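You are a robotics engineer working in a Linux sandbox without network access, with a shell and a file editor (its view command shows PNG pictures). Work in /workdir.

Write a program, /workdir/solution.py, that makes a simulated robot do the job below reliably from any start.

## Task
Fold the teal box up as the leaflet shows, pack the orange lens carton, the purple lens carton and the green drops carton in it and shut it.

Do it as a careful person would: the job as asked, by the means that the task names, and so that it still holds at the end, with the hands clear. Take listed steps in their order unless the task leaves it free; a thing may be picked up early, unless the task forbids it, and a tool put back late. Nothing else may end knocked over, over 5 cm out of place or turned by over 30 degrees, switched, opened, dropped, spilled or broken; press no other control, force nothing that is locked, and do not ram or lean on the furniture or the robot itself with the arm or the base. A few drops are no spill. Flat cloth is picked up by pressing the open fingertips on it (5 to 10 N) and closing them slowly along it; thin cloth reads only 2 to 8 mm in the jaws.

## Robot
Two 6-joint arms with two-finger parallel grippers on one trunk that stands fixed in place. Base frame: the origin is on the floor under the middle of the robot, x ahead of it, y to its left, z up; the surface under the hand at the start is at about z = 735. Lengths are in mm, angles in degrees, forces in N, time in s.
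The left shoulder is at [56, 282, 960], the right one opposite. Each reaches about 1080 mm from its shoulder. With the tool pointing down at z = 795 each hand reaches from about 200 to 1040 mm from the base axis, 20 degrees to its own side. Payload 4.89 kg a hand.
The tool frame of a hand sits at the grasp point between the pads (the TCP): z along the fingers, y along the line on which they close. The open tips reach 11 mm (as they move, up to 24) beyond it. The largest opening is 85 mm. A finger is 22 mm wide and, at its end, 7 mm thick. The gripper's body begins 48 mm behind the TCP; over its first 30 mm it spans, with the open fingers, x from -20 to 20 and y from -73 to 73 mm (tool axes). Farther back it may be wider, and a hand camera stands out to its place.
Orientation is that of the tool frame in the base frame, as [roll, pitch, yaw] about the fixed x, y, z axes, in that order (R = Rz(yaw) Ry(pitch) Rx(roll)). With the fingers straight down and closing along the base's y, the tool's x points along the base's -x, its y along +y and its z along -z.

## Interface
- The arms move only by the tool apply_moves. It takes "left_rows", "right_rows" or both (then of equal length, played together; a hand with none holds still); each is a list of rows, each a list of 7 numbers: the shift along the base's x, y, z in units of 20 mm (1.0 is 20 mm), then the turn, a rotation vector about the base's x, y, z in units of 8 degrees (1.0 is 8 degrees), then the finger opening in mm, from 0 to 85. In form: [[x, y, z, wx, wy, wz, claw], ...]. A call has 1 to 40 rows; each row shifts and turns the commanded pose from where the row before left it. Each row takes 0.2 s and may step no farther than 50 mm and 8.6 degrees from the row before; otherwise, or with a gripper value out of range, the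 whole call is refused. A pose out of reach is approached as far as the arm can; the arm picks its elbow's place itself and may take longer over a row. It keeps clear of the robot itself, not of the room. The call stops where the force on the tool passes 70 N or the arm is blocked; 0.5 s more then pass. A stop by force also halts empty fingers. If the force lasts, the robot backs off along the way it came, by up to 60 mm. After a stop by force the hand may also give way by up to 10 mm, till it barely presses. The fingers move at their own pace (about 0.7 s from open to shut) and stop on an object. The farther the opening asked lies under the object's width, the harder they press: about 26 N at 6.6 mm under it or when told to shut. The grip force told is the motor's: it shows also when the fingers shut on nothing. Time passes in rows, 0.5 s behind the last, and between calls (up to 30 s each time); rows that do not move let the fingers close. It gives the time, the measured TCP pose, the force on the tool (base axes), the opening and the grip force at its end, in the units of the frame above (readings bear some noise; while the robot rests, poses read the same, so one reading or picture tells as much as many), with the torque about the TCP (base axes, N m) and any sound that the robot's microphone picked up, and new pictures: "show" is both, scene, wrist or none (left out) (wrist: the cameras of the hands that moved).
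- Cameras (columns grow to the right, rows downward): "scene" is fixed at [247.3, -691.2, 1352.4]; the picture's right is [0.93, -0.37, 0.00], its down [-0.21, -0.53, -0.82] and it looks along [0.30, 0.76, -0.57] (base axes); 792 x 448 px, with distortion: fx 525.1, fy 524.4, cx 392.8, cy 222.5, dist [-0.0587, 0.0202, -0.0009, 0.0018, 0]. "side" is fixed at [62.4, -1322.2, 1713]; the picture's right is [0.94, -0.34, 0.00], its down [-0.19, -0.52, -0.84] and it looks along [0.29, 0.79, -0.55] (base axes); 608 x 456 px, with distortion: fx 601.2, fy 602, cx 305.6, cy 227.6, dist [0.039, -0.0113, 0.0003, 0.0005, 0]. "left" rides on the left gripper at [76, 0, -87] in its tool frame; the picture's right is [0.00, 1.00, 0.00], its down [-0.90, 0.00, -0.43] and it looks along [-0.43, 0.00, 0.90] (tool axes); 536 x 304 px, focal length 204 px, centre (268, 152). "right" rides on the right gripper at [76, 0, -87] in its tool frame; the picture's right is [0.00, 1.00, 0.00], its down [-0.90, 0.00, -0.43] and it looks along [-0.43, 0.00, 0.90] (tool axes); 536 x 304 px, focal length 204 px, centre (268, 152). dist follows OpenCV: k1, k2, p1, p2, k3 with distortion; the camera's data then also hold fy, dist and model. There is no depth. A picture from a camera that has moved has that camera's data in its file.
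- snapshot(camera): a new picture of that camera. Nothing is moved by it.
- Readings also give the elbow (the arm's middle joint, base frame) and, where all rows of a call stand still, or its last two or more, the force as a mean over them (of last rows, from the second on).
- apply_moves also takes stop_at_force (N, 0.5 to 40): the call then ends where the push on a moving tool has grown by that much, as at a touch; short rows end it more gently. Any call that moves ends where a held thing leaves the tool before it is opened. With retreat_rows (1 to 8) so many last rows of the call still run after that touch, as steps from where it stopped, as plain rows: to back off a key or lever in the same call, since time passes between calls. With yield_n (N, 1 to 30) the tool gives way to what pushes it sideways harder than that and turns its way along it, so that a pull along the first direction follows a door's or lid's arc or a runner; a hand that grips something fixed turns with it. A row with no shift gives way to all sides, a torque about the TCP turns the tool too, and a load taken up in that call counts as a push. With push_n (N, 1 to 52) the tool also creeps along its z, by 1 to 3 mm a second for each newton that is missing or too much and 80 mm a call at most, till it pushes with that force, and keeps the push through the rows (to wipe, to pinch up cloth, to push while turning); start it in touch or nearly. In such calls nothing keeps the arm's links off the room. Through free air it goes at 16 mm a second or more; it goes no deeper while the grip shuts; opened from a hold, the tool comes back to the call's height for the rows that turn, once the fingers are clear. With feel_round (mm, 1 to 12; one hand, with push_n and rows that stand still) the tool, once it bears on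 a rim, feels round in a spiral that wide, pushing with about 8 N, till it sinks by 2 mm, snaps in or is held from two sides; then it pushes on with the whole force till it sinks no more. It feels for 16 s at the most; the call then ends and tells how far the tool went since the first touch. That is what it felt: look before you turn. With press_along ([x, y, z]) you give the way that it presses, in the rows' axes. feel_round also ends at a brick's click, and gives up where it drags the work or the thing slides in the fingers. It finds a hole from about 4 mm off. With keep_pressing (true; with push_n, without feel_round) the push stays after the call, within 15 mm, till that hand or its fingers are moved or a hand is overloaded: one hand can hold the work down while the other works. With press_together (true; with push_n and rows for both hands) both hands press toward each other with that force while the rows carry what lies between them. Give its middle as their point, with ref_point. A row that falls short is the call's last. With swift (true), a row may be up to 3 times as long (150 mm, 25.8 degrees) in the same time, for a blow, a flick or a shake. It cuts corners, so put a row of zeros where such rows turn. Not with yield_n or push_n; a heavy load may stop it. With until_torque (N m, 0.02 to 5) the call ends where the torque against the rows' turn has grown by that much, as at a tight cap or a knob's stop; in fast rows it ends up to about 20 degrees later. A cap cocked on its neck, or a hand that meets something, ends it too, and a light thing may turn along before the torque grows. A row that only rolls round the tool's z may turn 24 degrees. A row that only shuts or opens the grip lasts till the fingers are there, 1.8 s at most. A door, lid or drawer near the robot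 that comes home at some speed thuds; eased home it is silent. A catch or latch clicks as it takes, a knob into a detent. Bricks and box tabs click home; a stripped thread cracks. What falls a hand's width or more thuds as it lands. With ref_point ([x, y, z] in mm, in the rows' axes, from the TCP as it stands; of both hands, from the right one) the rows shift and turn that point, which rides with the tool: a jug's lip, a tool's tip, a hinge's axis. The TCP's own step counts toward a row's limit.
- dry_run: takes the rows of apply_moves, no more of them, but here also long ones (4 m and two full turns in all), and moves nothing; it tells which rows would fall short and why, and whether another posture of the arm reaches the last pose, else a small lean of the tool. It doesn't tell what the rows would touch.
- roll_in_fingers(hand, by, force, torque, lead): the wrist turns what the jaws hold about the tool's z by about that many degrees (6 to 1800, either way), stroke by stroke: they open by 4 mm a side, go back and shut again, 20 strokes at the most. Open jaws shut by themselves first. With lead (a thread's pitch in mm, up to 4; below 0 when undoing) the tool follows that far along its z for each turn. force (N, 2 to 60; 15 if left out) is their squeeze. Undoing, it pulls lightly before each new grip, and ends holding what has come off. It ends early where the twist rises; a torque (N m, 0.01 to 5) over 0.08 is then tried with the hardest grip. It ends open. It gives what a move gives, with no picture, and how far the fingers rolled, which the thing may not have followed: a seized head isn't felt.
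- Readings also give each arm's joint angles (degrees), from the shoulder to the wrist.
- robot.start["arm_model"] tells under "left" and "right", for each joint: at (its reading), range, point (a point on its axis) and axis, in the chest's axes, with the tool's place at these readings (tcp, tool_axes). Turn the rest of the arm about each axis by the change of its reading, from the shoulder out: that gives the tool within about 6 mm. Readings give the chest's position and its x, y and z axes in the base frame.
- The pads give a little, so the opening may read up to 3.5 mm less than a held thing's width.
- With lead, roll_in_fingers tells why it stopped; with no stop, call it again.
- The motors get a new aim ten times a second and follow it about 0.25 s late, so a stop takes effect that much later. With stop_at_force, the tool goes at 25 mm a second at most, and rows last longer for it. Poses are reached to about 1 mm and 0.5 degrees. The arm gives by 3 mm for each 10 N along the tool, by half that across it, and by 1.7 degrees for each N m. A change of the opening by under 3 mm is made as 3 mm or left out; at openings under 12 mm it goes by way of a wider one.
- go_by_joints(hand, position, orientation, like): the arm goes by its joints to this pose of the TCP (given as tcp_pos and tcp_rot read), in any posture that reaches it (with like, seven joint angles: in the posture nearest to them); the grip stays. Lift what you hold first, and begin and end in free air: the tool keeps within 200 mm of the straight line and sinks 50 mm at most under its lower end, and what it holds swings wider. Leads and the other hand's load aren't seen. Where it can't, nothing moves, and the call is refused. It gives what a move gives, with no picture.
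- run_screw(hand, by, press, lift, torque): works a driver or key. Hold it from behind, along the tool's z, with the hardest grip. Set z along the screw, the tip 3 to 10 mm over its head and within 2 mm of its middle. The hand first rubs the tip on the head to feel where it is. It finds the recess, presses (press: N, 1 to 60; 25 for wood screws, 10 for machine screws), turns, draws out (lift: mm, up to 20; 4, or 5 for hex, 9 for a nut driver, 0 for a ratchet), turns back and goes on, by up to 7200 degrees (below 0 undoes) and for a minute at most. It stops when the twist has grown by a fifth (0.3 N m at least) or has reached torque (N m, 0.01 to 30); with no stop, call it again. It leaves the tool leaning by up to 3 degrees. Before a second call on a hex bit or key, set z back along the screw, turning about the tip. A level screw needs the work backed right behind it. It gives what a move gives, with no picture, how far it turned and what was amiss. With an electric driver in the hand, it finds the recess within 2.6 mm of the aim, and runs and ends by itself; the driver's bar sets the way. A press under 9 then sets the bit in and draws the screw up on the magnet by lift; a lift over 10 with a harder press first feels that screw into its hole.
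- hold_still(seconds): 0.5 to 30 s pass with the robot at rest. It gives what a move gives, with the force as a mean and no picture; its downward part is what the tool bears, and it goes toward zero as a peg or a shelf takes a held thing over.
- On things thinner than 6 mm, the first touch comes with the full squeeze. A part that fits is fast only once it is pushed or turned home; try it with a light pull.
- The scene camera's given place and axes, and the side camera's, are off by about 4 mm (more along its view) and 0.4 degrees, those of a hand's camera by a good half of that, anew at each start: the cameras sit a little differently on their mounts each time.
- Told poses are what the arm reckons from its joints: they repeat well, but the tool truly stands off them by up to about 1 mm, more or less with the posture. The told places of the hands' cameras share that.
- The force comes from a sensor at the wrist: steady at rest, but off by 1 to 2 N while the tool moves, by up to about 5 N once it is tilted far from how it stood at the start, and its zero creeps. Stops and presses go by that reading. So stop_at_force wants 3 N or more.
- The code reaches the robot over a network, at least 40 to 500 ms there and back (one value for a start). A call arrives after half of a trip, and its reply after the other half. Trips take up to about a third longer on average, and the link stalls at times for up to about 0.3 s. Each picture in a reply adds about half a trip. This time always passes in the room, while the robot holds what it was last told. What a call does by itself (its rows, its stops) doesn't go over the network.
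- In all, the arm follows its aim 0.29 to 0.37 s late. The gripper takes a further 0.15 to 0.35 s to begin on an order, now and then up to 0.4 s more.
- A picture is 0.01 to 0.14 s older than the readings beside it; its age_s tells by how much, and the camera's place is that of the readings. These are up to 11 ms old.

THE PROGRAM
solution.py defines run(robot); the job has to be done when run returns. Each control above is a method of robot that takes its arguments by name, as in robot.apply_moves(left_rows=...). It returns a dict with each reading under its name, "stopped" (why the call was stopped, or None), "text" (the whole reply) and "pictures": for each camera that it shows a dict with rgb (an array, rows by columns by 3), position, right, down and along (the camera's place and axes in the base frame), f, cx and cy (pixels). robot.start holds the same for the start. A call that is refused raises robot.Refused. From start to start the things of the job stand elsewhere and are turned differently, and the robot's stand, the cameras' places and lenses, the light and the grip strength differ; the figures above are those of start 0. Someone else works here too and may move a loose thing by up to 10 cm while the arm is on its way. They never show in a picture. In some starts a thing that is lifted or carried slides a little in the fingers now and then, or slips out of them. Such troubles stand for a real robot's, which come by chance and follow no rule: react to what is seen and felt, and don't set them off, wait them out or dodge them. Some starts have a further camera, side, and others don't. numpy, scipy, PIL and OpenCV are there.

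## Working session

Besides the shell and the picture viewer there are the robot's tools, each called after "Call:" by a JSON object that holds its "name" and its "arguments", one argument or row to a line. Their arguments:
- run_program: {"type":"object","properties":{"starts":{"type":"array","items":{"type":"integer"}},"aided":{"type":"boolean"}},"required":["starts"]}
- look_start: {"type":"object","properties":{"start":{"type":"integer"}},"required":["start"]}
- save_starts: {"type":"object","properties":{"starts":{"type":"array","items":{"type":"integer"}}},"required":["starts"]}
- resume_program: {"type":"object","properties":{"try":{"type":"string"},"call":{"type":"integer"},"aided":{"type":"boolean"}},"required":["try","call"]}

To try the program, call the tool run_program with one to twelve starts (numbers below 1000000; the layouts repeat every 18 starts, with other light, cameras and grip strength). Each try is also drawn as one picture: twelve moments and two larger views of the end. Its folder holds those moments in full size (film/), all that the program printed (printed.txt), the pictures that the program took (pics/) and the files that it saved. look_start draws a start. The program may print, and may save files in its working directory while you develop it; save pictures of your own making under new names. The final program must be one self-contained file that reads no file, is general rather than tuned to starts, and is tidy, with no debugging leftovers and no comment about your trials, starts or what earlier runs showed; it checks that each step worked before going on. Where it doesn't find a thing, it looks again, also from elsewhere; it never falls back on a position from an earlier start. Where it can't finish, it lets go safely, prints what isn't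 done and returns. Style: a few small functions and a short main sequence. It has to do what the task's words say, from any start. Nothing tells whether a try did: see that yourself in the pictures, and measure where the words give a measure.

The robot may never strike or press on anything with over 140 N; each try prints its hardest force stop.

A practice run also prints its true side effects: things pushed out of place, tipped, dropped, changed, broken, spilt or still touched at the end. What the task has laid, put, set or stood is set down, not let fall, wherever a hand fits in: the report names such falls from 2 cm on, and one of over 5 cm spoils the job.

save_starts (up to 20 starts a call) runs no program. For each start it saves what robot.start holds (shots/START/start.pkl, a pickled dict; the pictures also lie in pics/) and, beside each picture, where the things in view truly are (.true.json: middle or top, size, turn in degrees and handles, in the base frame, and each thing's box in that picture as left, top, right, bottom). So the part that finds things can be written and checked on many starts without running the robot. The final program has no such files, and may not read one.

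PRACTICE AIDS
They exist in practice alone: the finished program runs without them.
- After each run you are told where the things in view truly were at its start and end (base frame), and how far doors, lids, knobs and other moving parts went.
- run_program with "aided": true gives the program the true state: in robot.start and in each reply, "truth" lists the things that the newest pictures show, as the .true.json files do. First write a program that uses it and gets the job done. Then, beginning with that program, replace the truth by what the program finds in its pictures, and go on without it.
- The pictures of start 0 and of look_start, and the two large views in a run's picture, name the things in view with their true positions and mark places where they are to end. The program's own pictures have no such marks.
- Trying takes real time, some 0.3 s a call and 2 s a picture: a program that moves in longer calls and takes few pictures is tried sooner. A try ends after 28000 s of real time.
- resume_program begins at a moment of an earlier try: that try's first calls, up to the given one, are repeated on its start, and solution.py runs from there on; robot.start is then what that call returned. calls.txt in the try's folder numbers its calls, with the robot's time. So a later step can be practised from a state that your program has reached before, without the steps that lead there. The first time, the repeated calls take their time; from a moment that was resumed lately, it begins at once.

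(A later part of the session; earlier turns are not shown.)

Call:
{"name": "run_program", "arguments": {
  "starts": [54,55,56,57,58,59,66,67,68,69,70,71]
}}

```text
start 54: the program ran to its end; ended at 1024 s after 374 calls; force stops 0; side effects: none; picture: runs/056_start54/film.png
truly, at the start (base frame, mm): teal box middle [433.0, 165.0, 736.0], turned -35.0 degrees; orange lens carton middle [409.0, -90.0, 744.0], turned 121.0 degrees; teal box inside top [434.0, 166.0, 738.0], turned -35.0 degrees; purple lens carton middle [400.0, -223.0, 744.0], turned -96.0 degrees; green drops carton middle [565.0, -49.0, 744.0], turned 175.0 degrees; teal box lid flap middle [608.0, 419.0, 736.0], turned to 0.0 degrees (shut 90.0, open 0.0); teal box right lid wing middle [630.0, 289.0, 736.0], turned to 0.0 degrees (shut 90.0, open 0.0); teal box lid middle [552.0, 339.0, 736.0], turned to 0.0 degrees (shut 90.0, open 0.0); box leaflet middle [831.0, 111.0, 868.0], turned -73.0 degrees; teal box right back ear middle [578.0, 195.0, 736.0], turned to 0.0 degrees (shut 90.0, open 0.0); teal box left lid wing middle [478.0, 394.0, 736.0], turned to 0.0 degrees (shut 90.0, open 0.0); teal box back wall middle [494.0, 254.0, 736.0], turned to -0.0 degrees (shut 90.0, open 0.0); teal box left back ear middle [409.0, 312.0, 736.0], turned to 0.0 degrees (shut 90.0, open 0.0); teal box right side middle [518.0, 106.0, 736.0], turned to -0.0 degrees (shut 90.0, open 0.0)
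truly, at the end (base frame, mm): teal box middle [460.0, -27.0, 736.0], turned 1.0 degrees; teal box inside top [460.0, -26.0, 738.0], turned 1.0 degrees; green drops carton middle [459.0, 24.0, 747.0], turned 1.0 degrees; teal box wall top middle [462.0, -106.0, 790.0], turned to 90.1 degrees (shut 90.0, open 0.0); teal box right front ear middle [509.0, -105.0, 763.0], turned to 89.6 degrees (shut 90.0, open 0.0); teal box front wall middle [462.0, -109.0, 763.0], turned to 89.5 degrees (shut 90.0, open 0.0); teal box lid flap middle [461.0, -98.0, 768.0], turned to 87.3 degrees (shut 90.0, open 0.0); teal box inner wall middle [461.0, -102.0, 763.0], turned to 89.1 degrees (shut 90.0, open 0.0); teal box left front ear middle [414.0, -107.0, 763.0], turned to 89.6 degrees (shut 90.0, open 0.0); teal box right back ear middle [505.0, 52.0, 763.0], turned to 89.5 degrees (shut 90.0, open 0.0); box leaflet middle [831.0, 111.0, 868.0], turned -73.0 degrees; teal box back wall middle [458.0, 55.0, 763.0], turned to 87.6 degrees (shut 90.0, open 0.0); teal box right lid wing middle [531.0, -22.0, 769.0], turned to 90.4 degrees (shut 90.0, open 0.0); teal box right side middle [536.0, -26.0, 763.0], turned to 89.4 degrees (shut 90.0, open 0.0); teal box lid middle [459.0, -20.0, 789.0], turned to 92.4 degrees (shut 90.0, open 0.0); teal box left back ear middle [410.0, 50.0, 763.0], turned to 89.5 degrees (shut 90.0, open 0.0)
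truly, parts that move: teal box lid flap turns from 90 (shut) to 0 (open) degrees: 0 at the start, 0 to 101.7 on the way, 87.3 at the end; teal box right lid wing turns from 90 (shut) to 0 (open) degrees: 0 at the start, 0 to 161.2 on the way, 90.4 at the end; teal box lid turns from 90 (shut) to 0 (open) degrees: 0 at the start, -2.3 to 92.4 on the way, 92.4 at the end; teal box right back ear turns from 90 (shut) to 0 (open) degrees: 0 at the start, -27.9 to 150.3 on the way, 89.5 at the end; teal box left lid wing turns from 90 (shut) to 0 (open) degrees: 0 at the start, 0 to 161 on the way, 94.1 at the end; teal box back wall turns from 90 (shut) to 0 (open) degrees: -0 at the start, -1.2 to 90.4 on the way, 87.6 at the end; teal box left back ear turns from 90 (shut) to 0 (open) degrees: 0 at the start, -20.1 to 150.9 on the way, 89.5 at the end; teal box right side turns from 90 (shut) to 0 (open) degrees: -0 at the start, -0 to 146.9 on the way, 89.4 at the end
Could not make room for the box: the purple lens carton slipped
The box is folded, packed and shut.

start 55: the program ran to its end; ended at 1292 s after 406 calls; force stops 0; side effects: none; picture: runs/056_start55/film.png
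truly, at the start (base frame, mm): teal box middle [454.0, 60.0, 736.0], turned 33.0 degrees; orange lens carton middle [705.0, -192.0, 744.0], turned 29.0 degrees; teal box inside top [453.0, 61.0, 738.0], turned 33.0 degrees; purple lens carton middle [427.0, -228.0, 744.0], turned -87.0 degrees; green drops carton middle [545.0, -234.0, 744.0], turned 116.0 degrees; teal box right side middle [541.0, 116.0, 736.0], turned to -0.0 degrees (shut 90.0, open 0.0); teal box right front ear middle [598.0, 25.0, 736.0], turned to -0.0 degrees (shut 90.0, open 0.0); teal box right back ear middle [482.0, 206.0, 736.0], turned to 0.0 degrees (shut 90.0, open 0.0); teal box left front ear middle [425.0, -86.0, 736.0], turned to -0.0 degrees (shut 90.0, open 0.0); teal box inner wall middle [544.0, -81.0, 736.0], turned to -0.0 degrees (shut 90.0, open 0.0); teal box front wall middle [512.0, -31.0, 736.0], turned to -0.0 degrees (shut 90.0, open 0.0); teal box back wall middle [395.0, 151.0, 736.0], turned to -0.0 degrees (shut 90.0, open 0.0); teal box wall top middle [528.0, -56.0, 736.0], turned to -0.0 degrees (shut 90.0, open 0.0); teal box right lid wing middle [416.0, 290.0, 736.0], turned to 0.0 degrees (shut 90.0, open 0.0); box leaflet middle [917.0, -3.0, 868.0], turned -95.0 degrees; teal box left side middle [367.0, 4.0, 736.0], turned to -0.0 degrees (shut 90.0, open 0.0)
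truly, at the end (base frame, mm): teal box middle [497.0, -21.0, 736.0], turned 1.0 degrees; orange lens carton middle [541.0, -36.0, 747.0], turned -90.0 degrees; teal box inside top [497.0, -19.0, 738.0], turned 1.0 degrees; purple lens carton middle [480.0, -39.0, 747.0], turned 91.0 degrees; green drops carton middle [494.0, 33.0, 747.0], turned -179.0 degrees; teal box wall top middle [498.0, -99.0, 789.0], turned to 92.8 degrees (shut 90.0, open 0.0); teal box right front ear middle [545.0, -98.0, 763.0], turned to 89.6 degrees (shut 90.0, open 0.0); teal box front wall middle [498.0, -103.0, 763.0], turned to 89.5 degrees (shut 90.0, open 0.0); teal box lid flap middle [498.0, -91.0, 766.0], turned to 86.9 degrees (shut 90.0, open 0.0); teal box inner wall middle [498.0, -96.0, 763.0], turned to 86.5 degrees (shut 90.0, open 0.0); teal box left front ear middle [451.0, -100.0, 763.0], turned to 89.6 degrees (shut 90.0, open 0.0); teal box right back ear middle [543.0, 58.0, 763.0], turned to 89.5 degrees (shut 90.0, open 0.0); teal box back wall middle [495.0, 62.0, 763.0], turned to 87.7 degrees (shut 90.0, open 0.0); teal box lid middle [496.0, -14.0, 789.0], turned to 92.9 degrees (shut 90.0, open 0.0); teal box left back ear middle [448.0, 57.0, 763.0], turned to 89.5 degrees (shut 90.0, open 0.0); teal box right lid wing middle [568.0, -16.0, 768.0], turned to 90.8 degrees (shut 90.0, open 0.0)
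truly, parts that move: teal box right side turns from 90 (shut) to 0 (open) degrees: -0 at the start, -0 to 144.8 on the way, 89.6 at the end; teal box right front ear turns from 90 (shut) to 0 (open) degrees: -0 at the start, -23.2 to 151.4 on the way, 89.6 at the end; teal box right back ear turns from 90 (shut) to 0 (open) degrees: 0 at the start, -23.2 to 150.9 on the way, 89.5 at the end; teal box left front ear turns from 90 (shut) to 0 (open) degrees: -0 at the start, -18.8 to 151.6 on the way, 89.6 at the end; teal box inner wall turns from 90 (shut) to 0 (open) degrees: -0 at the start, -0 to 124.9 on the way, 86.5 at the end; teal box front wall turns from 90 (shut) to 0 (open) degrees: -0 at the start, -0 to 90.5 on the way, 89.5 at the end; teal box back wall turns from 90 (shut) to 0 (open) degrees: -0 at the start, -1.6 to 90.5 on the way, 87.7 at the end; teal box wall top turns from 90 (shut) to 0 (open) degrees: -0 at the start, -0.1 to 95 on the way, 92.8 at the end
The box is folded, packed and shut.

start 56: the program ran to its end; ended at 1138 s after 389 calls; force stops 0; side effects: none; picture: runs/056_start56/film.png
truly, at the start (base frame, mm): teal box middle [452.0, 145.0, 736.0], turned 1.0 degrees; orange lens carton middle [559.0, -322.0, 744.0], turned 42.0 degrees; teal box inside top [452.0, 146.0, 738.0], turned 1.0 degrees; purple lens carton middle [389.0, -286.0, 744.0], turned -69.0 degrees; green drops carton middle [567.0, -116.0, 744.0], turned -111.0 degrees; teal box right side middle [556.0, 146.0, 736.0], turned to -0.0 degrees (shut 90.0, open 0.0); teal box right front ear middle [557.0, 38.0, 736.0], turned to -0.0 degrees (shut 90.0, open 0.0); teal box right back ear middle [554.0, 253.0, 736.0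], turned to 0.0 degrees (shut 90.0, open 0.0); teal box front wall middle [454.0, 36.0, 736.0], turned to -0.0 degrees (shut 90.0, open 0.0); teal box back wall middle [451.0, 253.0, 736.0], turned to -0.0 degrees (shut 90.0, open 0.0); teal box wall top middle [454.0, 6.0, 736.0], turned to -0.0 degrees (shut 90.0, open 0.0); teal box inner wall middle [454.0, -23.0, 736.0], turned to -0.0 degrees (shut 90.0, open 0.0); box leaflet middle [813.0, 43.0, 868.0], turned -85.0 degrees; teal box left side middle [349.0, 144.0, 736.0], turned to -0.0 degrees (shut 90.0, open 0.0); teal box left front ear middle [351.0, 36.0, 736.0], turned to -0.0 degrees (shut 90.0, open 0.0); teal box right lid wing middle [543.0, 360.0, 736.0], turned to 0.0 degrees (shut 90.0, open 0.0)
truly, at the end (base frame, mm): teal box middle [479.0, -26.0, 736.0], turned 1.0 degrees; orange lens carton middle [522.0, -44.0, 747.0], turned -90.0 degrees; teal box inside top [479.0, -24.0, 738.0], turned 1.0 degrees; purple lens carton middle [462.0, -44.0, 747.0], turned 91.0 degrees; green drops carton middle [479.0, 27.0, 747.0], turned 1.0 degrees; teal box wall top middle [480.0, -104.0, 789.0], turned to 91.7 degrees (shut 90.0, open 0.0); teal box right front ear middle [528.0, -103.0, 763.0], turned to 89.6 degrees (shut 90.0, open 0.0); teal box front wall middle [480.0, -107.0, 763.0], turned to 89.5 degrees (shut 90.0, open 0.0); teal box lid flap middle [480.0, -96.0, 767.0], turned to 87.2 degrees (shut 90.0, open 0.0); teal box inner wall middle [480.0, -100.0, 763.0], turned to 87.5 degrees (shut 90.0, open 0.0); teal box left front ear middle [433.0, -105.0, 763.0], turned to 89.6 degrees (shut 90.0, open 0.0); teal box right back ear middle [526.0, 54.0, 763.0], turned to 89.5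 degrees (shut 90.0, open 0.0); teal box back wall middle [478.0, 57.0, 763.0], turned to 87.6 degrees (shut 90.0, open 0.0); teal box lid middle [479.0, -18.0, 789.0], turned to 92.5 degrees (shut 90.0, open 0.0); teal box right lid wing middle [551.0, -21.0, 769.0], turned to 90.1 degrees (shut 90.0, open 0.0); teal box right side middle [556.0, -25.0, 763.0], turned to 89.4 degrees (shut 90.0, open 0.0)
truly, parts that move: teal box right side turns from 90 (shut) to 0 (open) degrees: -0 at the start, -0 to 143.9 on the way, 89.4 at the end; teal box right front ear turns from 90 (shut) to 0 (open) degrees: -0 at the start, -21.1 to 150.7 on the way, 89.6 at the end; teal box right back ear turns from 90 (shut) to 0 (open) degrees: 0 at the start, -21.1 to 150.6 on the way, 89.5 at the end; teal box front wall turns from 90 (shut) to 0 (open) degrees: -0 at the start, -0 to 90.5 on the way, 89.5 at the end; teal box back wall turns from 90 (shut) to 0 (open) degrees: -0 at the start, -1.3 to 90.4 on the way, 87.6 at the end; teal box wall top turns from 90 (shut) to 0 (open) degrees: -0 at the start, -0 to 93.6 on the way, 91.7 at the end; teal box inner wall turns from 90 (shut) to 0 (open) degrees: -0 at the start, -0 to 124.3 on the way, 87.5 at the end; teal box left side turns from 90 (shut) to 0 (open) degrees: -0 at the start, -0 to 143.6 on the way, 89.4 at the end
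Could not pack the cartons: the green drops carton slipped
The box is folded, packed and shut.

start 57: the program ran to its end; ended at 992 s after 344 calls; force stops 0; side effects: none; picture: runs/056_start57/film.png
truly, at the start (base frame, mm): teal box middle [398.0, 132.0, 736.0], turned -25.0 degrees; orange lens carton middle [508.0, -350.0, 744.0], turned -9.0 degrees; teal box inside top [398.0, 133.0, 738.0], turned -25.0 degrees; purple lens carton middle [551.0, -198.0, 744.0], turned -6.0 degrees; green drops carton middle [312.0, -253.0, 744.0], turned -93.0 degrees; box leaflet middle [754.0, 122.0, 868.0], turned -86.0 degrees; teal box right back ear middle [536.0, 186.0, 736.0], turned to 0.0 degrees (shut 90.0, open 0.0); teal box right side middle [491.0, 89.0, 736.0], turned to -0.0 degrees (shut 90.0, open 0.0); teal box right lid wing middle [571.0, 288.0, 736.0], turned to 0.0 degrees (shut 90.0, open 0.0); teal box back wall middle [443.0, 230.0, 736.0], turned to -0.0 degrees (shut 90.0, open 0.0); teal box right front ear middle [447.0, -9.0, 736.0], turned to -0.0 degrees (shut 90.0, open 0.0); teal box lid middle [485.0, 324.0, 736.0], turned to 0.0 degrees (shut 90.0, open 0.0); teal box front wall middle [353.0, 33.0, 736.0], turned to -0.0 degrees (shut 90.0, open 0.0); teal box left back ear middle [349.0, 272.0, 736.0], turned to 0.0 degrees (shut 90.0, open 0.0); teal box wall top middle [340.0, 6.0, 736.0], turned to -0.0 degrees (shut 90.0, open 0.0); teal box left side middle [304.0, 174.0, 736.0], turned to -0.0 degrees (shut 90.0, open 0.0)
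truly, at the end (base frame, mm): teal box middle [419.0, -40.0, 736.0], turned 1.0 degrees; orange lens carton middle [461.0, -58.0, 747.0], turned 89.0 degrees; teal box inside top [419.0, -38.0, 738.0], turned 1.0 degrees; purple lens carton middle [401.0, -58.0, 747.0], turned -89.0 degrees; green drops carton middle [417.0, 11.0, 747.0], turned -179.0 degrees; box leaflet middle [754.0, 122.0, 868.0], turned -86.0 degrees; teal box wall top middle [420.0, -119.0, 789.0], turned to 92.4 degrees (shut 90.0, open 0.0); teal box right front ear middle [467.0, -118.0, 763.0], turned to 89.6 degrees (shut 90.0, open 0.0); teal box front wall middle [420.0, -122.0, 763.0], turned to 89.5 degrees (shut 90.0, open 0.0); teal box lid flap middle [420.0, -110.0, 769.0], turned to 87.6 degrees (shut 90.0, open 0.0); teal box inner wall middle [420.0, -115.0, 763.0], turned to 86.8 degrees (shut 90.0, open 0.0); teal box right lid wing middle [491.0, -36.0, 770.0], turned to 90.5 degrees (shut 90.0, open 0.0); teal box right side middle [496.0, -39.0, 763.0], turned to 89.5 degrees (shut 90.0, open 0.0); teal box left front ear middle [373.0, -119.0, 763.0], turned to 89.6 degrees (shut 90.0, open 0.0); teal box right back ear middle [465.0, 39.0, 763.0], turned to 89.5 degrees (shut 90.0, open 0.0); teal box lid middle [419.0, -33.0, 790.0], turned to 92.0 degrees (shut 90.0, open 0.0)
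truly, parts that move: teal box right back ear turns from 90 (shut) to 0 (open) degrees: 0 at the start, -17.7 to 150.7 on the way, 89.5 at the end; teal box right side turns from 90 (shut) to 0 (open) degrees: -0 at the start, -0 to 142.7 on the way, 89.5 at the end; teal box right lid wing turns from 90 (shut) to 0 (open) degrees: 0 at the start, 0 to 160.8 on the way, 90.5 at the end; teal box back wall turns from 90 (shut) to 0 (open) degrees: -0 at the start, -1.6 to 90.5 on the way, 87.6 at the end; teal box right front ear turns from 90 (shut) to 0 (open) degrees: -0 at the start, -17.7 to 150.3 on the way, 89.6 at the end; teal box lid turns from 90 (shut) to 0 (open) degrees: 0 at the start, -0.8 to 92 on the way, 92 at the end; teal box front wall turns from 90 (shut) to 0 (open) degrees: -0 at the start, -0 to 90.5 on the way, 89.5 at the end; teal box left back ear turns from 90 (shut) to 0 (open) degrees: 0 at the start, -19.1 to 151.2 on the way, 89.5 at the end
The box is folded, packed and shut.

start 58: the program ran to its end; ended at 1017 s after 358 calls; force stops 0; side effects: none; picture: runs/056_start58/film.png
truly, at the start (base frame, mm): teal box middle [470.0, 240.0, 736.0], turned 13.0 degrees; orange lens carton middle [420.0, -185.0, 744.0], turned -81.0 degrees; teal box inside top [470.0, 242.0, 738.0], turned 13.0 degrees; purple lens carton middle [516.0, -77.0, 744.0], turned 136.0 degrees; green drops carton middle [313.0, -8.0, 744.0], turned -5.0 degrees; teal box right lid wing middle [510.0, 470.0, 736.0], turned to 0.0 degrees (shut 90.0, open 0.0); teal box right back ear middle [546.0, 368.0, 736.0], turned to 0.0 degrees (shut 90.0, open 0.0); box leaflet middle [758.0, 276.0, 868.0], turned -80.0 degrees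; teal box lid middle [421.0, 445.0, 736.0], turned to 0.0 degrees (shut 90.0, open 0.0); teal box back wall middle [445.0, 345.0, 736.0], turned to -0.0 degrees (shut 90.0, open 0.0); teal box right side middle [571.0, 264.0, 736.0], turned to -0.0 degrees (shut 90.0, open 0.0); teal box inner wall middle [510.0, 77.0, 736.0], turned to -0.0 degrees (shut 90.0, open 0.0); teal box lid flap middle [398.0, 541.0, 736.0], turned to 0.0 degrees (shut 90.0, open 0.0); teal box wall top middle [503.0, 106.0, 736.0], turned to -0.0 degrees (shut 90.0, open 0.0); teal box front wall middle [496.0, 135.0, 736.0], turned to -0.0 degrees (shut 90.0, open 0.0); teal box left lid wing middle [331.0, 427.0, 736.0], turned to 0.0 degrees (shut 90.0, open 0.0)
truly, at the end (base frame, mm): teal box middle [437.0, -129.0, 736.0], turned 0.0 degrees; orange lens carton middle [480.0, -148.0, 747.0], turned 88.0 degrees; teal box inside top [437.0, -127.0, 738.0], turned 0.0 degrees; purple lens carton middle [420.0, -147.0, 747.0], turned -90.0 degrees; green drops carton middle [436.0, -74.0, 747.0], turned -1.0 degrees; box leaflet middle [758.0, 276.0, 868.0], turned -80.0 degrees; teal box wall top middle [436.0, -207.0, 789.0], turned to 93.1 degrees (shut 90.0, open 0.0); teal box right front ear middle [484.0, -208.0, 763.0], turned to 89.6 degrees (shut 90.0, open 0.0); teal box lid flap middle [436.0, -199.0, 768.0], turned to 87.5 degrees (shut 90.0, open 0.0); teal box front wall middle [436.0, -211.0, 763.0], turned to 89.5 degrees (shut 90.0, open 0.0); teal box inner wall middle [436.0, -203.0, 763.0], turned to 86.1 degrees (shut 90.0, open 0.0); teal box right lid wing middle [509.0, -126.0, 769.0], turned to 90.1 degrees (shut 90.0, open 0.0); teal box right side middle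 [514.0, -129.0, 763.0], turned to 89.6 degrees (shut 90.0, open 0.0); teal box lid middle [437.0, -122.0, 790.0], turned to 92.2 degrees (shut 90.0, open 0.0); teal box left front ear middle [389.0, -207.0, 763.0], turned to 89.6 degrees (shut 90.0, open 0.0); teal box right back ear middle [485.0, -51.0, 763.0], turned to 89.5 degrees (shut 90.0, open 0.0)
truly, parts that move: teal box right lid wing turns from 90 (shut) to 0 (open) degrees: 0 at the start, 0 to 160.6 on the way, 90.1 at the end; teal box right back ear turns from 90 (shut) to 0 (open) degrees: 0 at the start, -24.3 to 150.3 on the way, 89.5 at the end; teal box lid turns from 90 (shut) to 0 (open) degrees: 0 at the start, -0.5 to 92.2 on the way, 92.2 at the end; teal box back wall turns from 90 (shut) to 0 (open) degrees: -0 at the start, -1.5 to 90.5 on the way, 87.6 at the end; teal box right side turns from 90 (shut) to 0 (open) degrees: -0 at the start, -0 to 145.2 on the way, 89.6 at the end; teal box inner wall turns from 90 (shut) to 0 (open) degrees: -0 at the start, -0 to 126.1 on the way, 86.1 at the end; teal box lid flap turns from 90 (shut) to 0 (open) degrees: 0 at the start, 0 to 109.4 on the way, 87.5 at the end; teal box wall top turns from 90 (shut) to 0 (open) degrees: -0 at the start, -0.1 to 94.9 on the way, 93.1 at the end
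The box is folded, packed and shut.

start 59: the program ran to its end; ended at 976 s after 343 calls; force stops 0; side effects: none; picture: runs/056_start59/film.png
truly, at the start (base frame, mm): teal box middle [606.0, 109.0, 736.0], turned -9.0 degrees; orange lens carton middle [530.0, -340.0, 744.0], turned -175.0 degrees; teal box inside top [606.0, 111.0, 738.0], turned -9.0 degrees; purple lens carton middle [346.0, -192.0, 744.0], turned 86.0 degrees; green drops carton middle [446.0, -219.0, 744.0], turned 165.0 degrees; teal box left side middle [504.0, 124.0, 736.0], turned to -0.0 degrees (shut 90.0, open 0.0); teal box left back ear middle [520.0, 231.0, 736.0], turned to 0.0 degrees (shut 90.0, open 0.0); teal box back wall middle [622.0, 216.0, 736.0], turned to -0.0 degrees (shut 90.0, open 0.0); teal box left front ear middle [488.0, 18.0, 736.0], turned to -0.0 degrees (shut 90.0, open 0.0); teal box left lid wing middle [546.0, 335.0, 736.0], turned to 0.0 degrees (shut 90.0, open 0.0); teal box front wall middle [590.0, 2.0, 736.0], turned to -0.0 degrees (shut 90.0, open 0.0); teal box lid middle [637.0, 318.0, 736.0], turned to 0.0 degrees (shut 90.0, open 0.0); teal box right side middle [708.0, 94.0, 736.0], turned to -0.0 degrees (shut 90.0, open 0.0); teal box right back ear middle [723.0, 200.0, 736.0], turned to 0.0 degrees (shut 90.0, open 0.0); teal box wall top middle [585.0, -28.0, 736.0], turned to -0.0 degrees (shut 90.0, open 0.0); teal box inner wall middle [581.0, -57.0, 736.0], turned to -0.0 degrees (shut 90.0, open 0.0)
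truly, at the end (base frame, mm): teal box middle [509.0, -26.0, 736.0], turned -2.0 degrees; teal box inside top [509.0, -24.0, 738.0], turned -2.0 degrees; teal box wall top middle [506.0, -104.0, 789.0], turned to 93.0 degrees (shut 90.0, open 0.0); teal box right front ear middle [554.0, -106.0, 763.0], turned to 89.6 degrees (shut 90.0, open 0.0); teal box front wall middle [506.0, -107.0, 763.0], turned to 89.5 degrees (shut 90.0, open 0.0); teal box lid flap middle [506.0, -96.0, 766.0], turned to 87.0 degrees (shut 90.0, open 0.0); teal box inner wall middle [506.0, -100.0, 763.0], turned to 86.2 degrees (shut 90.0, open 0.0); teal box left front ear middle [459.0, -102.0, 763.0], turned to 89.6 degrees (shut 90.0, open 0.0); teal box right back ear middle [559.0, 51.0, 763.0], turned to 89.5 degrees (shut 90.0, open 0.0); teal box back wall middle [511.0, 57.0, 763.0], turned to 87.6 degrees (shut 90.0, open 0.0); teal box lid middle [509.0, -18.0, 789.0], turned to 92.8 degrees (shut 90.0, open 0.0); teal box right lid wing middle [581.0, -24.0, 768.0], turned to 90.0 degrees (shut 90.0, open 0.0); teal box left back ear middle [464.0, 54.0, 763.0], turned to 89.5 degrees (shut 90.0, open 0.0); teal box right side middle [585.0, -28.0, 763.0], turned to 89.6 degrees (shut 90.0, open 0.0); teal box left lid wing middle [438.0, -19.0, 768.0], turned to 93.4 degrees (shut 90.0, open 0.0); teal box left side middle [432.0, -23.0, 763.0], turned to 89.6 degrees (shut 90.0, open 0.0)
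truly, parts that move: teal box left side turns from 90 (shut) to 0 (open) degrees: -0 at the start, -0 to 143.3 on the way, 89.6 at the end; teal box left back ear turns from 90 (shut) to 0 (open) degrees: 0 at the start, -18.9 to 151.2 on the way, 89.5 at the end; teal box back wall turns from 90 (shut) to 0 (open) degrees: -0 at the start, -1.9 to 90.4 on the way, 87.6 at the end; teal box left front ear turns from 90 (shut) to 0 (open) degrees: -0 at the start, -19 to 151.1 on the way, 89.6 at the end; teal box left lid wing turns from 90 (shut) to 0 (open) degrees: 0 at the start, 0 to 159.7 on the way, 93.4 at the end; teal box front wall turns from 90 (shut) to 0 (open) degrees: -0 at the start, -0 to 90.5 on the way, 89.5 at the end; teal box lid turns from 90 (shut) to 0 (open) degrees: 0 at the start, -0.5 to 92.8 on the way, 92.8 at the end; teal box right side turns from 90 (shut) to 0 (open) degrees: -0 at the start, -0 to 146 on the way, 89.6 at the end
The box is folded, packed and shut.

start 66: the program ran to its end; ended at 1017 s after 366 calls; force stops 0; side effects: none; picture: runs/056_start66/film.png
truly, at the start (base frame, mm): teal box middle [605.0, 62.0, 736.0], turned 3.0 degrees; orange lens carton middle [423.0, -286.0, 744.0], turned 70.0 degrees; teal box inside top [605.0, 64.0, 738.0], turned 3.0 degrees; purple lens carton middle [370.0, -64.0, 744.0], turned -173.0 degrees; green drops carton middle [571.0, -217.0, 744.0], turned 127.0 degrees; teal box left side middle [502.0, 56.0, 736.0], turned to -0.0 degrees (shut 90.0, open 0.0); teal box back wall middle [598.0, 170.0, 736.0], turned to -0.0 degrees (shut 90.0, open 0.0); teal box left back ear middle [496.0, 163.0, 736.0], turned to 0.0 degrees (shut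 90.0, open 0.0); teal box front wall middle [611.0, -46.0, 736.0], turned to -0.0 degrees (shut 90.0, open 0.0); teal box left front ear middle [508.0, -51.0, 736.0], turned to -0.0 degrees (shut 90.0, open 0.0); teal box right side middle [708.0, 68.0, 736.0], turned to -0.0 degrees (shut 90.0, open 0.0); teal box right back ear middle [701.0, 175.0, 736.0], turned to 0.0 degrees (shut 90.0, open 0.0); teal box wall top middle [613.0, -76.0, 736.0], turned to -0.0 degrees (shut 90.0, open 0.0); teal box lid middle [592.0, 273.0, 736.0], turned to 0.0 degrees (shut 90.0, open 0.0); teal box left lid wing middle [500.0, 271.0, 736.0], turned to 0.0 degrees (shut 90.0, open 0.0); teal box inner wall middle [614.0, -106.0, 736.0], turned to -0.0 degrees (shut 90.0, open 0.0)
truly, at the end (base frame, mm): teal box middle [504.0, -27.0, 736.0], turned -1.0 degrees; orange lens carton middle [547.0, -46.0, 747.0], turned 87.0 degrees; teal box inside top [504.0, -26.0, 738.0], turned -1.0 degrees; purple lens carton middle [487.0, -45.0, 747.0], turned 89.0 degrees; green drops carton middle [505.0, 27.0, 747.0], turned -2.0 degrees; teal box wall top middle [502.0, -106.0, 789.0], turned to 91.4 degrees (shut 90.0, open 0.0); teal box right front ear middle [550.0, -107.0, 763.0], turned to 89.6 degrees (shut 90.0, open 0.0); teal box front wall middle [502.0, -109.0, 763.0], turned to 89.5 degrees (shut 90.0, open 0.0); teal box lid flap middle [502.0, -97.0, 767.0], turned to 87.1 degrees (shut 90.0, open 0.0); teal box inner wall middle [502.0, -102.0, 763.0], turned to 87.9 degrees (shut 90.0, open 0.0); teal box left front ear middle [455.0, -105.0, 763.0], turned to 89.6 degrees (shut 90.0, open 0.0); teal box right back ear middle [553.0, 50.0, 763.0], turned to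 89.5 degrees (shut 90.0, open 0.0); teal box back wall middle [506.0, 55.0, 763.0], turned to 87.6 degrees (shut 90.0, open 0.0); teal box lid middle [504.0, -20.0, 789.0], turned to 92.6 degrees (shut 90.0, open 0.0); teal box right lid wing middle [576.0, -25.0, 769.0], turned to 90.0 degrees (shut 90.0, open 0.0); teal box right side middle [581.0, -29.0, 763.0], turned to 89.4 degrees (shut 90.0, open 0.0)
truly, parts that move: teal box left side turns from 90 (shut) to 0 (open) degrees: -0 at the start, -0 to 145 on the way, 89.4 at the end; teal box back wall turns from 90 (shut) to 0 (open) degrees: -0 at the start, -1.5 to 90.5 on the way, 87.6 at the end; teal box left back ear turns from 90 (shut) to 0 (open) degrees: 0 at the start, -23.9 to 150.9 on the way, 89.5 at the end; teal box front wall turns from 90 (shut) to 0 (open) degrees: -0 at the start, -0 to 90.5 on the way, 89.5 at the end; teal box left front ear turns from 90 (shut) to 0 (open) degrees: -0 at the start, -23.9 to 151.4 on the way, 89.6 at the end; teal box right side turns from 90 (shut) to 0 (open) degrees: -0 at the start, -0 to 143.2 on the way, 89.4 at the end; teal box right back ear turns from 90 (shut) to 0 (open) degrees: 0 at the start, -19 to 151.1 on the way, 89.5 at the end; teal box wall top turns from 90 (shut) to 0 (open) degrees: -0 at the start, -0.1 to 93.1 on the way, 91.4 at the end
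The box is folded, packed and shut.

start 67: the program ran to its end; ended at 1110 s after 384 calls; force stops 0; side effects: none; picture: runs/056_start67/film.png
truly, at the start (base frame, mm): teal box middle [522.0, 128.0, 736.0], turned 15.0 degrees; orange lens carton middle [679.0, -191.0, 744.0], turned 64.0 degrees; teal box inside top [522.0, 130.0, 738.0], turned 15.0 degrees; purple lens carton middle [514.0, -176.0, 744.0], turned 150.0 degrees; green drops carton middle [320.0, -105.0, 744.0], turned 120.0 degrees; teal box right back ear middle [594.0, 259.0, 736.0], turned to 0.0 degrees (shut 90.0, open 0.0); teal box back wall middle [494.0, 233.0, 736.0], turned to -0.0 degrees (shut 90.0, open 0.0); teal box right side middle [622.0, 155.0, 736.0], turned to -0.0 degrees (shut 90.0, open 0.0); teal box right lid wing middle [556.0, 359.0, 736.0], turned to 0.0 degrees (shut 90.0, open 0.0); teal box lid middle [468.0, 332.0, 736.0], turned to 0.0 degrees (shut 90.0, open 0.0); teal box left back ear middle [395.0, 205.0, 736.0], turned to 0.0 degrees (shut 90.0, open 0.0); teal box left side middle [423.0, 101.0, 736.0], turned to -0.0 degrees (shut 90.0, open 0.0); teal box left lid wing middle [377.0, 311.0, 736.0], turned to 0.0 degrees (shut 90.0, open 0.0); teal box right front ear middle [650.0, 51.0, 736.0], turned to -0.0 degrees (shut 90.0, open 0.0); teal box front wall middle [550.0, 23.0, 736.0], turned to -0.0 degrees (shut 90.0, open 0.0); teal box lid flap middle [442.0, 427.0, 736.0], turned to 0.0 degrees (shut 90.0, open 0.0)
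truly, at the end (base frame, mm): teal box middle [477.0, -25.0, 736.0], turned 0.0 degrees; orange lens carton middle [745.0, -171.0, 744.0], turned 90.0 degrees; teal box inside top [477.0, -24.0, 738.0], turned 0.0 degrees; purple lens carton middle [510.0, -392.0, 744.0], turned -90.0 degrees; green drops carton middle [330.0, -450.0, 744.0], turned -89.0 degrees; teal box lid flap middle [475.0, 217.0, 887.0], turned to 52.6 degrees (shut 90.0, open 0.0); teal box lid middle [475.0, 157.0, 817.0], turned to -0.8 degrees (shut 90.0, open 0.0); teal box left lid wing middle [405.0, 147.0, 836.0], turned to 94.3 degrees (shut 90.0, open 0.0); teal box right lid wing middle [547.0, 148.0, 836.0], turned to 90.3 degrees (shut 90.0, open 0.0)
truly, parts that move: teal box right back ear turns from 90 (shut) to 0 (open) degrees: 0 at the start, -25 to 150.4 on the way, 88.2 at the end; teal box back wall turns from 90 (shut) to 0 (open) degrees: -0 at the start, -1.4 to 88.3 on the way, 39.1 at the end; teal box right side turns from 90 (shut) to 0 (open) degrees: -0 at the start, -0 to 145.4 on the way, 89.6 at the end; teal box right lid wing turns from 90 (shut) to 0 (open) degrees: 0 at the start, 0 to 160 on the way, 90.3 at the end; teal box lid turns from 90 (shut) to 0 (open) degrees: 0 at the start, -1 to 0.8 on the way, -0.8 at the end; teal box left back ear turns from 90 (shut) to 0 (open) degrees: 0 at the start, -21.8 to 151.3 on the way, 88.6 at the end; teal box left side turns from 90 (shut) to 0 (open) degrees: -0 at the start, -0 to 144.3 on the way, 89.6 at the end; teal box left lid wing turns from 90 (shut) to 0 (open) degrees: 0 at the start, 0 to 159.9 on the way, 94.3 at the end
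Could not pack the cartons: it is out of reach
Could not pack the cartons: it is out of reach
Could not pack the cartons: it is out of reach
Could not pack the cartons: it is out of reach
Could not pack the cartons: it is out of reach
Not done: pack the cartons, shut the lid, take the hands away

start 68: the program ran to its end; ended at 1064 s after 356 calls; force stops 0; side effects: none; picture: runs/056_start68/film.png
truly, at the start (base frame, mm): teal box middle [473.0, 245.0, 736.0], turned 26.0 degrees; orange lens carton middle [368.0, -80.0, 744.0], turned 67.0 degrees; teal box inside top [472.0, 247.0, 738.0], turned 26.0 degrees; purple lens carton middle [488.0, -85.0, 744.0], turned 156.0 degrees; green drops carton middle [676.0, -17.0, 744.0], turned -12.0 degrees; teal box right back ear middle [519.0, 387.0, 736.0], turned to 0.0 degrees (shut 90.0, open 0.0); teal box right side middle [566.0, 290.0, 736.0], turned to -0.0 degrees (shut 90.0, open 0.0); teal box back wall middle [426.0, 343.0, 736.0], turned to -0.0 degrees (shut 90.0, open 0.0); teal box right lid wing middle [463.0, 479.0, 736.0], turned to 0.0 degrees (shut 90.0, open 0.0); teal box lid middle [381.0, 435.0, 736.0], turned to -0.0 degrees (shut 90.0, open 0.0); teal box right front ear middle [613.0, 193.0, 736.0], turned to -0.0 degrees (shut 90.0, open 0.0); box leaflet middle [807.0, 337.0, 868.0], turned -94.0 degrees; teal box left back ear middle [333.0, 297.0, 736.0], turned to 0.0 degrees (shut 90.0, open 0.0); teal box front wall middle [520.0, 148.0, 736.0], turned to -0.0 degrees (shut 90.0, open 0.0); teal box left side middle [380.0, 200.0, 736.0], turned to -0.0 degrees (shut 90.0, open 0.0); teal box wall top middle [533.0, 121.0, 736.0], turned to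 -0.0 degrees (shut 90.0, open 0.0)
truly, at the end (base frame, mm): teal box middle [489.0, -23.0, 736.0], turned 0.0 degrees; orange lens carton middle [535.0, -42.0, 747.0], turned -92.0 degrees; teal box inside top [489.0, -22.0, 738.0], turned 0.0 degrees; purple lens carton middle [473.0, -41.0, 747.0], turned -91.0 degrees; green drops carton middle [489.0, 30.0, 747.0], turned 179.0 degrees; box leaflet middle [807.0, 337.0, 868.0], turned -94.0 degrees; teal box wall top middle [489.0, -102.0, 789.0], turned to 91.8 degrees (shut 90.0, open 0.0); teal box right front ear middle [536.0, -102.0, 763.0], turned to 89.6 degrees (shut 90.0, open 0.0); teal box front wall middle [489.0, -105.0, 763.0], turned to 89.5 degrees (shut 90.0, open 0.0); teal box lid flap middle [489.0, -94.0, 766.0], turned to 86.9 degrees (shut 90.0, open 0.0); teal box inner wall middle [489.0, -98.0, 763.0], turned to 87.5 degrees (shut 90.0, open 0.0); teal box left front ear middle [441.0, -102.0, 763.0], turned to 89.6 degrees (shut 90.0, open 0.0); teal box right back ear middle [537.0, 55.0, 763.0], turned to 89.5 degrees (shut 90.0, open 0.0); teal box back wall middle [490.0, 59.0, 763.0], turned to 87.6 degrees (shut 90.0, open 0.0); teal box lid middle [489.0, -16.0, 789.0], turned to 92.8 degrees (shut 90.0, open 0.0); teal box right lid wing middle [561.0, -20.0, 768.0], turned to 90.5 degrees (shut 90.0, open 0.0)
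truly, parts that move: teal box right back ear turns from 90 (shut) to 0 (open) degrees: 0 at the start, -20.5 to 150.6 on the way, 89.5 at the end; teal box right side turns from 90 (shut) to 0 (open) degrees: -0 at the start, -0 to 143.8 on the way, 89.4 at the end; teal box back wall turns from 90 (shut) to 0 (open) degrees: -0 at the start, -1 to 90.4 on the way, 87.6 at the end; teal box right lid wing turns from 90 (shut) to 0 (open) degrees: 0 at the start, 0 to 161.3 on the way, 90.5 at the end; teal box lid turns from 90 (shut) to 0 (open) degrees: -0 at the start, -0.4 to 92.8 on the way, 92.8 at the end; teal box right front ear turns from 90 (shut) to 0 (open) degrees: -0 at the start, -20.6 to 151.1 on the way, 89.6 at the end; teal box left back ear turns from 90 (shut) to 0 (open) degrees: 0 at the start, -20.5 to 151.4 on the way, 89.5 at the end; teal box front wall turns from 90 (shut) to 0 (open) degrees: -0 at the start, -0.1 to 90.5 on the way, 89.5 at the end
The box is folded, packed and shut.

start 69: the program ran to its end; ended at 1137 s after 399 calls; force stops 0; side effects: none; picture: runs/056_start69/film.png
truly, at the start (base frame, mm): teal box middle [647.0, 108.0, 736.0], turned -15.0 degrees; orange lens carton middle [370.0, -140.0, 744.0], turned 115.0 degrees; teal box inside top [648.0, 110.0, 738.0], turned -15.0 degrees; purple lens carton middle [593.0, -312.0, 744.0], turned 22.0 degrees; green drops carton middle [484.0, -177.0, 744.0], turned 162.0 degrees; teal box left side middle [548.0, 135.0, 736.0], turned to -0.0 degrees (shut 90.0, open 0.0); teal box left back ear middle [576.0, 239.0, 736.0], turned to 0.0 degrees (shut 90.0, open 0.0); teal box back wall middle [676.0, 213.0, 736.0], turned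 to -0.0 degrees (shut 90.0, open 0.0); teal box left front ear middle [520.0, 31.0, 736.0], turned to -0.0 degrees (shut 90.0, open 0.0); teal box front wall middle [619.0, 3.0, 736.0], turned to -0.0 degrees (shut 90.0, open 0.0); teal box left lid wing middle [614.0, 339.0, 736.0], turned to 0.0 degrees (shut 90.0, open 0.0); teal box lid middle [702.0, 312.0, 736.0], turned to 0.0 degrees (shut 90.0, open 0.0); teal box wall top middle [611.0, -25.0, 736.0], turned to -0.0 degrees (shut 90.0, open 0.0); teal box right side middle [747.0, 81.0, 736.0], turned to -0.0 degrees (shut 90.0, open 0.0); teal box right back ear middle [775.0, 185.0, 736.0], turned to 0.0 degrees (shut 90.0, open 0.0); teal box inner wall middle [604.0, -54.0, 736.0], turned to -0.0 degrees (shut 90.0, open 0.0)
truly, at the end (base frame, mm): teal box middle [500.0, -32.0, 736.0], turned -1.0 degrees; orange lens carton middle [543.0, -49.0, 747.0], turned -93.0 degrees; teal box inside top [500.0, -30.0, 738.0], turned -1.0 degrees; purple lens carton middle [483.0, -49.0, 747.0], turned -91.0 degrees; green drops carton middle [500.0, 21.0, 747.0], turned -1.0 degrees; teal box wall top middle [499.0, -110.0, 790.0], turned to 88.7 degrees (shut 90.0, open 0.0); teal box right front ear middle [547.0, -111.0, 763.0], turned to 89.6 degrees (shut 90.0, open 0.0); teal box front wall middle [499.0, -113.0, 763.0], turned to 89.5 degrees (shut 90.0, open 0.0); teal box lid flap middle [499.0, -102.0, 768.0], turned to 87.6 degrees (shut 90.0, open 0.0); teal box inner wall middle [499.0, -106.0, 763.0], turned to 90.5 degrees (shut 90.0, open 0.0); teal box left front ear middle [452.0, -109.0, 763.0], turned to 89.6 degrees (shut 90.0, open 0.0); teal box right back ear middle [549.0, 46.0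, 763.0], turned to 89.4 degrees (shut 90.0, open 0.0); teal box lid middle [500.0, -24.0, 790.0], turned to 92.1 degrees (shut 90.0, open 0.0); teal box back wall middle [501.0, 51.0, 763.0], turned to 87.6 degrees (shut 90.0, open 0.0); teal box right lid wing middle [572.0, -29.0, 769.0], turned to 90.3 degrees (shut 90.0, open 0.0); teal box right side middle [577.0, -32.0, 763.0], turned to 89.2 degrees (shut 90.0, open 0.0)
truly, parts that move: teal box left side turns from 90 (shut) to 0 (open) degrees: -0 at the start, -0 to 145.4 on the way, 89.2 at the end; teal box left back ear turns from 90 (shut) to 0 (open) degrees: 0 at the start, -24.5 to 151.3 on the way, 89.5 at the end; teal box back wall turns from 90 (shut) to 0 (open) degrees: -0 at the start, -1 to 90.5 on the way, 87.6 at the end; teal box left front ear turns from 90 (shut) to 0 (open) degrees: -0 at the start, -24.6 to 151.4 on the way, 89.6 at the end; teal box front wall turns from 90 (shut) to 0 (open) degrees: -0 at the start, -0.1 to 90.5 on the way, 89.5 at the end; teal box left lid wing turns from 90 (shut) to 0 (open) degrees: 0 at the start, 0 to 161.1 on the way, 94.3 at the end; teal box lid turns from 90 (shut) to 0 (open) degrees: 0 at the start, -0.8 to 92.1 on the way, 92.1 at the end; teal box wall top turns from 90 (shut) to 0 (open) degrees: -0 at the start, -0 to 89.9 on the way, 88.7 at the end
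Could not make room for the box: the green drops carton slipped
The box is folded, packed and shut.

start 70: the program ran to its end; ended at 1108 s after 406 calls; force stops 0; side effects: none; picture: runs/056_start70/film.png
truly, at the start (base frame, mm): teal box middle [455.0, 111.0, 736.0], turned 35.0 degrees; orange lens carton middle [367.0, -116.0, 744.0], turned 65.0 degrees; teal box inside top [454.0, 113.0, 738.0], turned 35.0 degrees; purple lens carton middle [496.0, -182.0, 744.0], turned 40.0 degrees; green drops carton middle [694.0, -63.0, 744.0], turned 176.0 degrees; teal box right side middle [539.0, 171.0, 736.0], turned to -0.0 degrees (shut 90.0, open 0.0); teal box right front ear middle [601.0, 83.0, 736.0], turned to -0.0 degrees (shut 90.0, open 0.0); teal box right back ear middle [477.0, 258.0, 736.0], turned to 0.0 degrees (shut 90.0, open 0.0); teal box front wall middle [517.0, 23.0, 736.0], turned to -0.0 degrees (shut 90.0, open 0.0); teal box back wall middle [392.0, 200.0, 736.0], turned to -0.0 degrees (shut 90.0, open 0.0); teal box wall top middle [534.0, -2.0, 736.0], turned to -0.0 degrees (shut 90.0, open 0.0); teal box inner wall middle [551.0, -26.0, 736.0], turned to -0.0 degrees (shut 90.0, open 0.0); teal box left side middle [370.0, 52.0, 736.0], turned to -0.0 degrees (shut 90.0, open 0.0); teal box right lid wing middle [407.0, 340.0, 736.0], turned to 0.0 degrees (shut 90.0, open 0.0); teal box left front ear middle [432.0, -36.0, 736.0], turned to -0.0 degrees (shut 90.0, open 0.0); teal box left back ear middle [309.0, 140.0, 736.0], turned to 0.0 degrees (shut 90.0, open 0.0)
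truly, at the end (base frame, mm): teal box middle [496.0, -20.0, 736.0], turned 1.0 degrees; orange lens carton middle [541.0, -37.0, 747.0], turned 90.0 degrees; teal box inside top [496.0, -18.0, 738.0], turned 1.0 degrees; teal box wall top middle [498.0, -98.0, 789.0], turned to 92.7 degrees (shut 90.0, open 0.0); teal box right front ear middle [545.0, -97.0, 763.0], turned to 89.6 degrees (shut 90.0, open 0.0); teal box front wall middle [498.0, -101.0, 763.0], turned to 89.5 degrees (shut 90.0, open 0.0); teal box lid flap middle [498.0, -90.0, 767.0], turned to 87.2 degrees (shut 90.0, open 0.0); teal box inner wall middle [498.0, -94.0, 763.0], turned to 86.5 degrees (shut 90.0, open 0.0); teal box left front ear middle [451.0, -99.0, 763.0], turned to 89.6 degrees (shut 90.0, open 0.0); box leaflet middle [873.0, 239.0, 868.0], turned -107.0 degrees; teal box right back ear middle [542.0, 60.0, 763.0], turned to 89.5 degrees (shut 90.0, open 0.0); teal box back wall middle [495.0, 63.0, 763.0], turned to 87.6 degrees (shut 90.0, open 0.0); teal box lid middle [496.0, -13.0, 789.0], turned to 92.5 degrees (shut 90.0, open 0.0); teal box left back ear middle [448.0, 58.0, 763.0], turned to 89.5 degrees (shut 90.0, open 0.0); teal box right lid wing middle [568.0, -14.0, 769.0], turned to 90.0 degrees (shut 90.0, open 0.0); teal box right side middle [573.0, -18.0, 763.0], turned to 89.5 degrees (shut 90.0, open 0.0)
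truly, parts that move: teal box right side turns from 90 (shut) to 0 (open) degrees: -0 at the start, -0 to 144.1 on the way, 89.5 at the end; teal box right front ear turns from 90 (shut) to 0 (open) degrees: -0 at the start, -21.4 to 151.5 on the way, 89.6 at the end; teal box right back ear turns from 90 (shut) to 0 (open) degrees: 0 at the start, -21.3 to 150.7 on the way, 89.5 at the end; teal box front wall turns from 90 (shut) to 0 (open) degrees: -0 at the start, -0 to 90.5 on the way, 89.5 at the end; teal box back wall turns from 90 (shut) to 0 (open) degrees: -0 at the start, -1.3 to 90.5 on the way, 87.6 at the end; teal box wall top turns from 90 (shut) to 0 (open) degrees: -0 at the start, -0.1 to 94.5 on the way, 92.7 at the end; teal box inner wall turns from 90 (shut) to 0 (open) degrees: -0 at the start, -0 to 125.4 on the way, 86.5 at the end; teal box left side turns from 90 (shut) to 0 (open) degrees: -0 at the start, -0 to 145.1 on the way, 89.5 at the end
The box is folded, packed and shut.

start 71: the program ran to its end; ended at 1068 s after 355 calls; force stops 0; side effects: none; picture: runs/056_start71/film.png
truly, at the start (base frame, mm): teal box middle [743.0, 220.0, 736.0], turned -174.0 degrees; orange lens carton middle [625.0, -198.0, 744.0], turned 32.0 degrees; teal box inside top [743.0, 218.0, 738.0], turned -174.0 degrees; purple lens carton middle [807.0, -258.0, 744.0], turned -165.0 degrees; green drops carton middle [599.0, -75.0, 744.0], turned -170.0 degrees; teal box right front ear middle [629.0, 316.0, 736.0], turned to -0.0 degrees (shut 90.0, open 0.0); teal box right side middle [641.0, 209.0, 736.0], turned to -0.0 degrees (shut 90.0, open 0.0); teal box front wall middle [732.0, 328.0, 736.0],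 turned to -0.0 degrees (shut 90.0, open 0.0); teal box wall top middle [729.0, 358.0, 736.0], turned to -0.0 degrees (shut 90.0, open 0.0); teal box inner wall middle [726.0, 387.0, 736.0], turned to -0.0 degrees (shut 90.0, open 0.0); teal box right back ear middle [652.0, 102.0, 736.0], turned to 0.0 degrees (shut 90.0, open 0.0); teal box left front ear middle [834.0, 338.0, 736.0], turned to -0.0 degrees (shut 90.0, open 0.0); teal box back wall middle [755.0, 112.0, 736.0], turned to -0.0 degrees (shut 90.0, open 0.0); teal box left side middle [846.0, 231.0, 736.0], turned to -0.0 degrees (shut 90.0, open 0.0); teal box right lid wing middle [674.0, -3.0, 736.0], turned to 0.0 degrees (shut 90.0, open 0.0); teal box lid flap middle [776.0, -88.0, 736.0], turned to 0.0 degrees (shut 90.0, open 0.0)
truly, at the end (base frame, mm): teal box middle [701.0, 81.0, 736.0], turned -179.0 degrees; orange lens carton middle [658.0, 98.0, 747.0], turned -90.0 degrees; teal box inside top [701.0, 79.0, 738.0], turned -179.0 degrees; purple lens carton middle [718.0, 98.0, 747.0], turned -89.0 degrees; green drops carton middle [700.0, 28.0, 747.0], turned -179.0 degrees; teal box wall top middle [699.0, 159.0, 789.0], turned to 91.9 degrees (shut 90.0, open 0.0); teal box right front ear middle [652.0, 158.0, 763.0], turned to 89.6 degrees (shut 90.0, open 0.0); teal box front wall middle [699.0, 163.0, 763.0], turned to 89.5 degrees (shut 90.0, open 0.0); teal box lid flap middle [700.0, 151.0, 766.0], turned to 86.7 degrees (shut 90.0, open 0.0); teal box inner wall middle [699.0, 156.0, 763.0], turned to 87.4 degrees (shut 90.0, open 0.0); teal box left front ear middle [747.0, 160.0, 763.0], turned to 89.6 degrees (shut 90.0, open 0.0); teal box right lid wing middle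 [629.0, 75.0, 768.0], turned to 90.2 degrees (shut 90.0, open 0.0); teal box right side middle [624.0, 79.0, 763.0], turned to 89.4 degrees (shut 90.0, open 0.0); teal box lid middle [701.0, 74.0, 789.0], turned to 93.0 degrees (shut 90.0, open 0.0); teal box left lid wing middle [772.0, 78.0, 768.0], turned to 93.8 degrees (shut 90.0, open 0.0); teal box left side middle [778.0, 82.0, 763.0], turned to 89.5 degrees (shut 90.0, open 0.0)
truly, parts that move: teal box right front ear turns from 90 (shut) to 0 (open) degrees: -0 at the start, -15.9 to 151 on the way, 89.6 at the end; teal box right side turns from 90 (shut) to 0 (open) degrees: -0 at the start, -0 to 142 on the way, 89.4 at the end; teal box front wall turns from 90 (shut) to 0 (open) degrees: -0 at the start, -0 to 90.5 on the way, 89.5 at the end; teal box wall top turns from 90 (shut) to 0 (open) degrees: -0 at the start, -0.1 to 93.6 on the way, 91.9 at the end; teal box inner wall turns from 90 (shut) to 0 (open) degrees: -0 at the start, -0 to 123.9 on the way, 87.4 at the end; teal box right back ear turns from 90 (shut) to 0 (open) degrees: 0 at the start, -15.9 to 151 on the way, 89.5 at the end; teal box left front ear turns from 90 (shut) to 0 (open) degrees: -0 at the start, -26.1 to 151 on the way, 89.6 at the end; teal box back wall turns from 90 (shut) to 0 (open) degrees: -0 at the start, -0.8 to 90.5 on the way, 87.7 at the end
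The box is folded, packed and shut.
```

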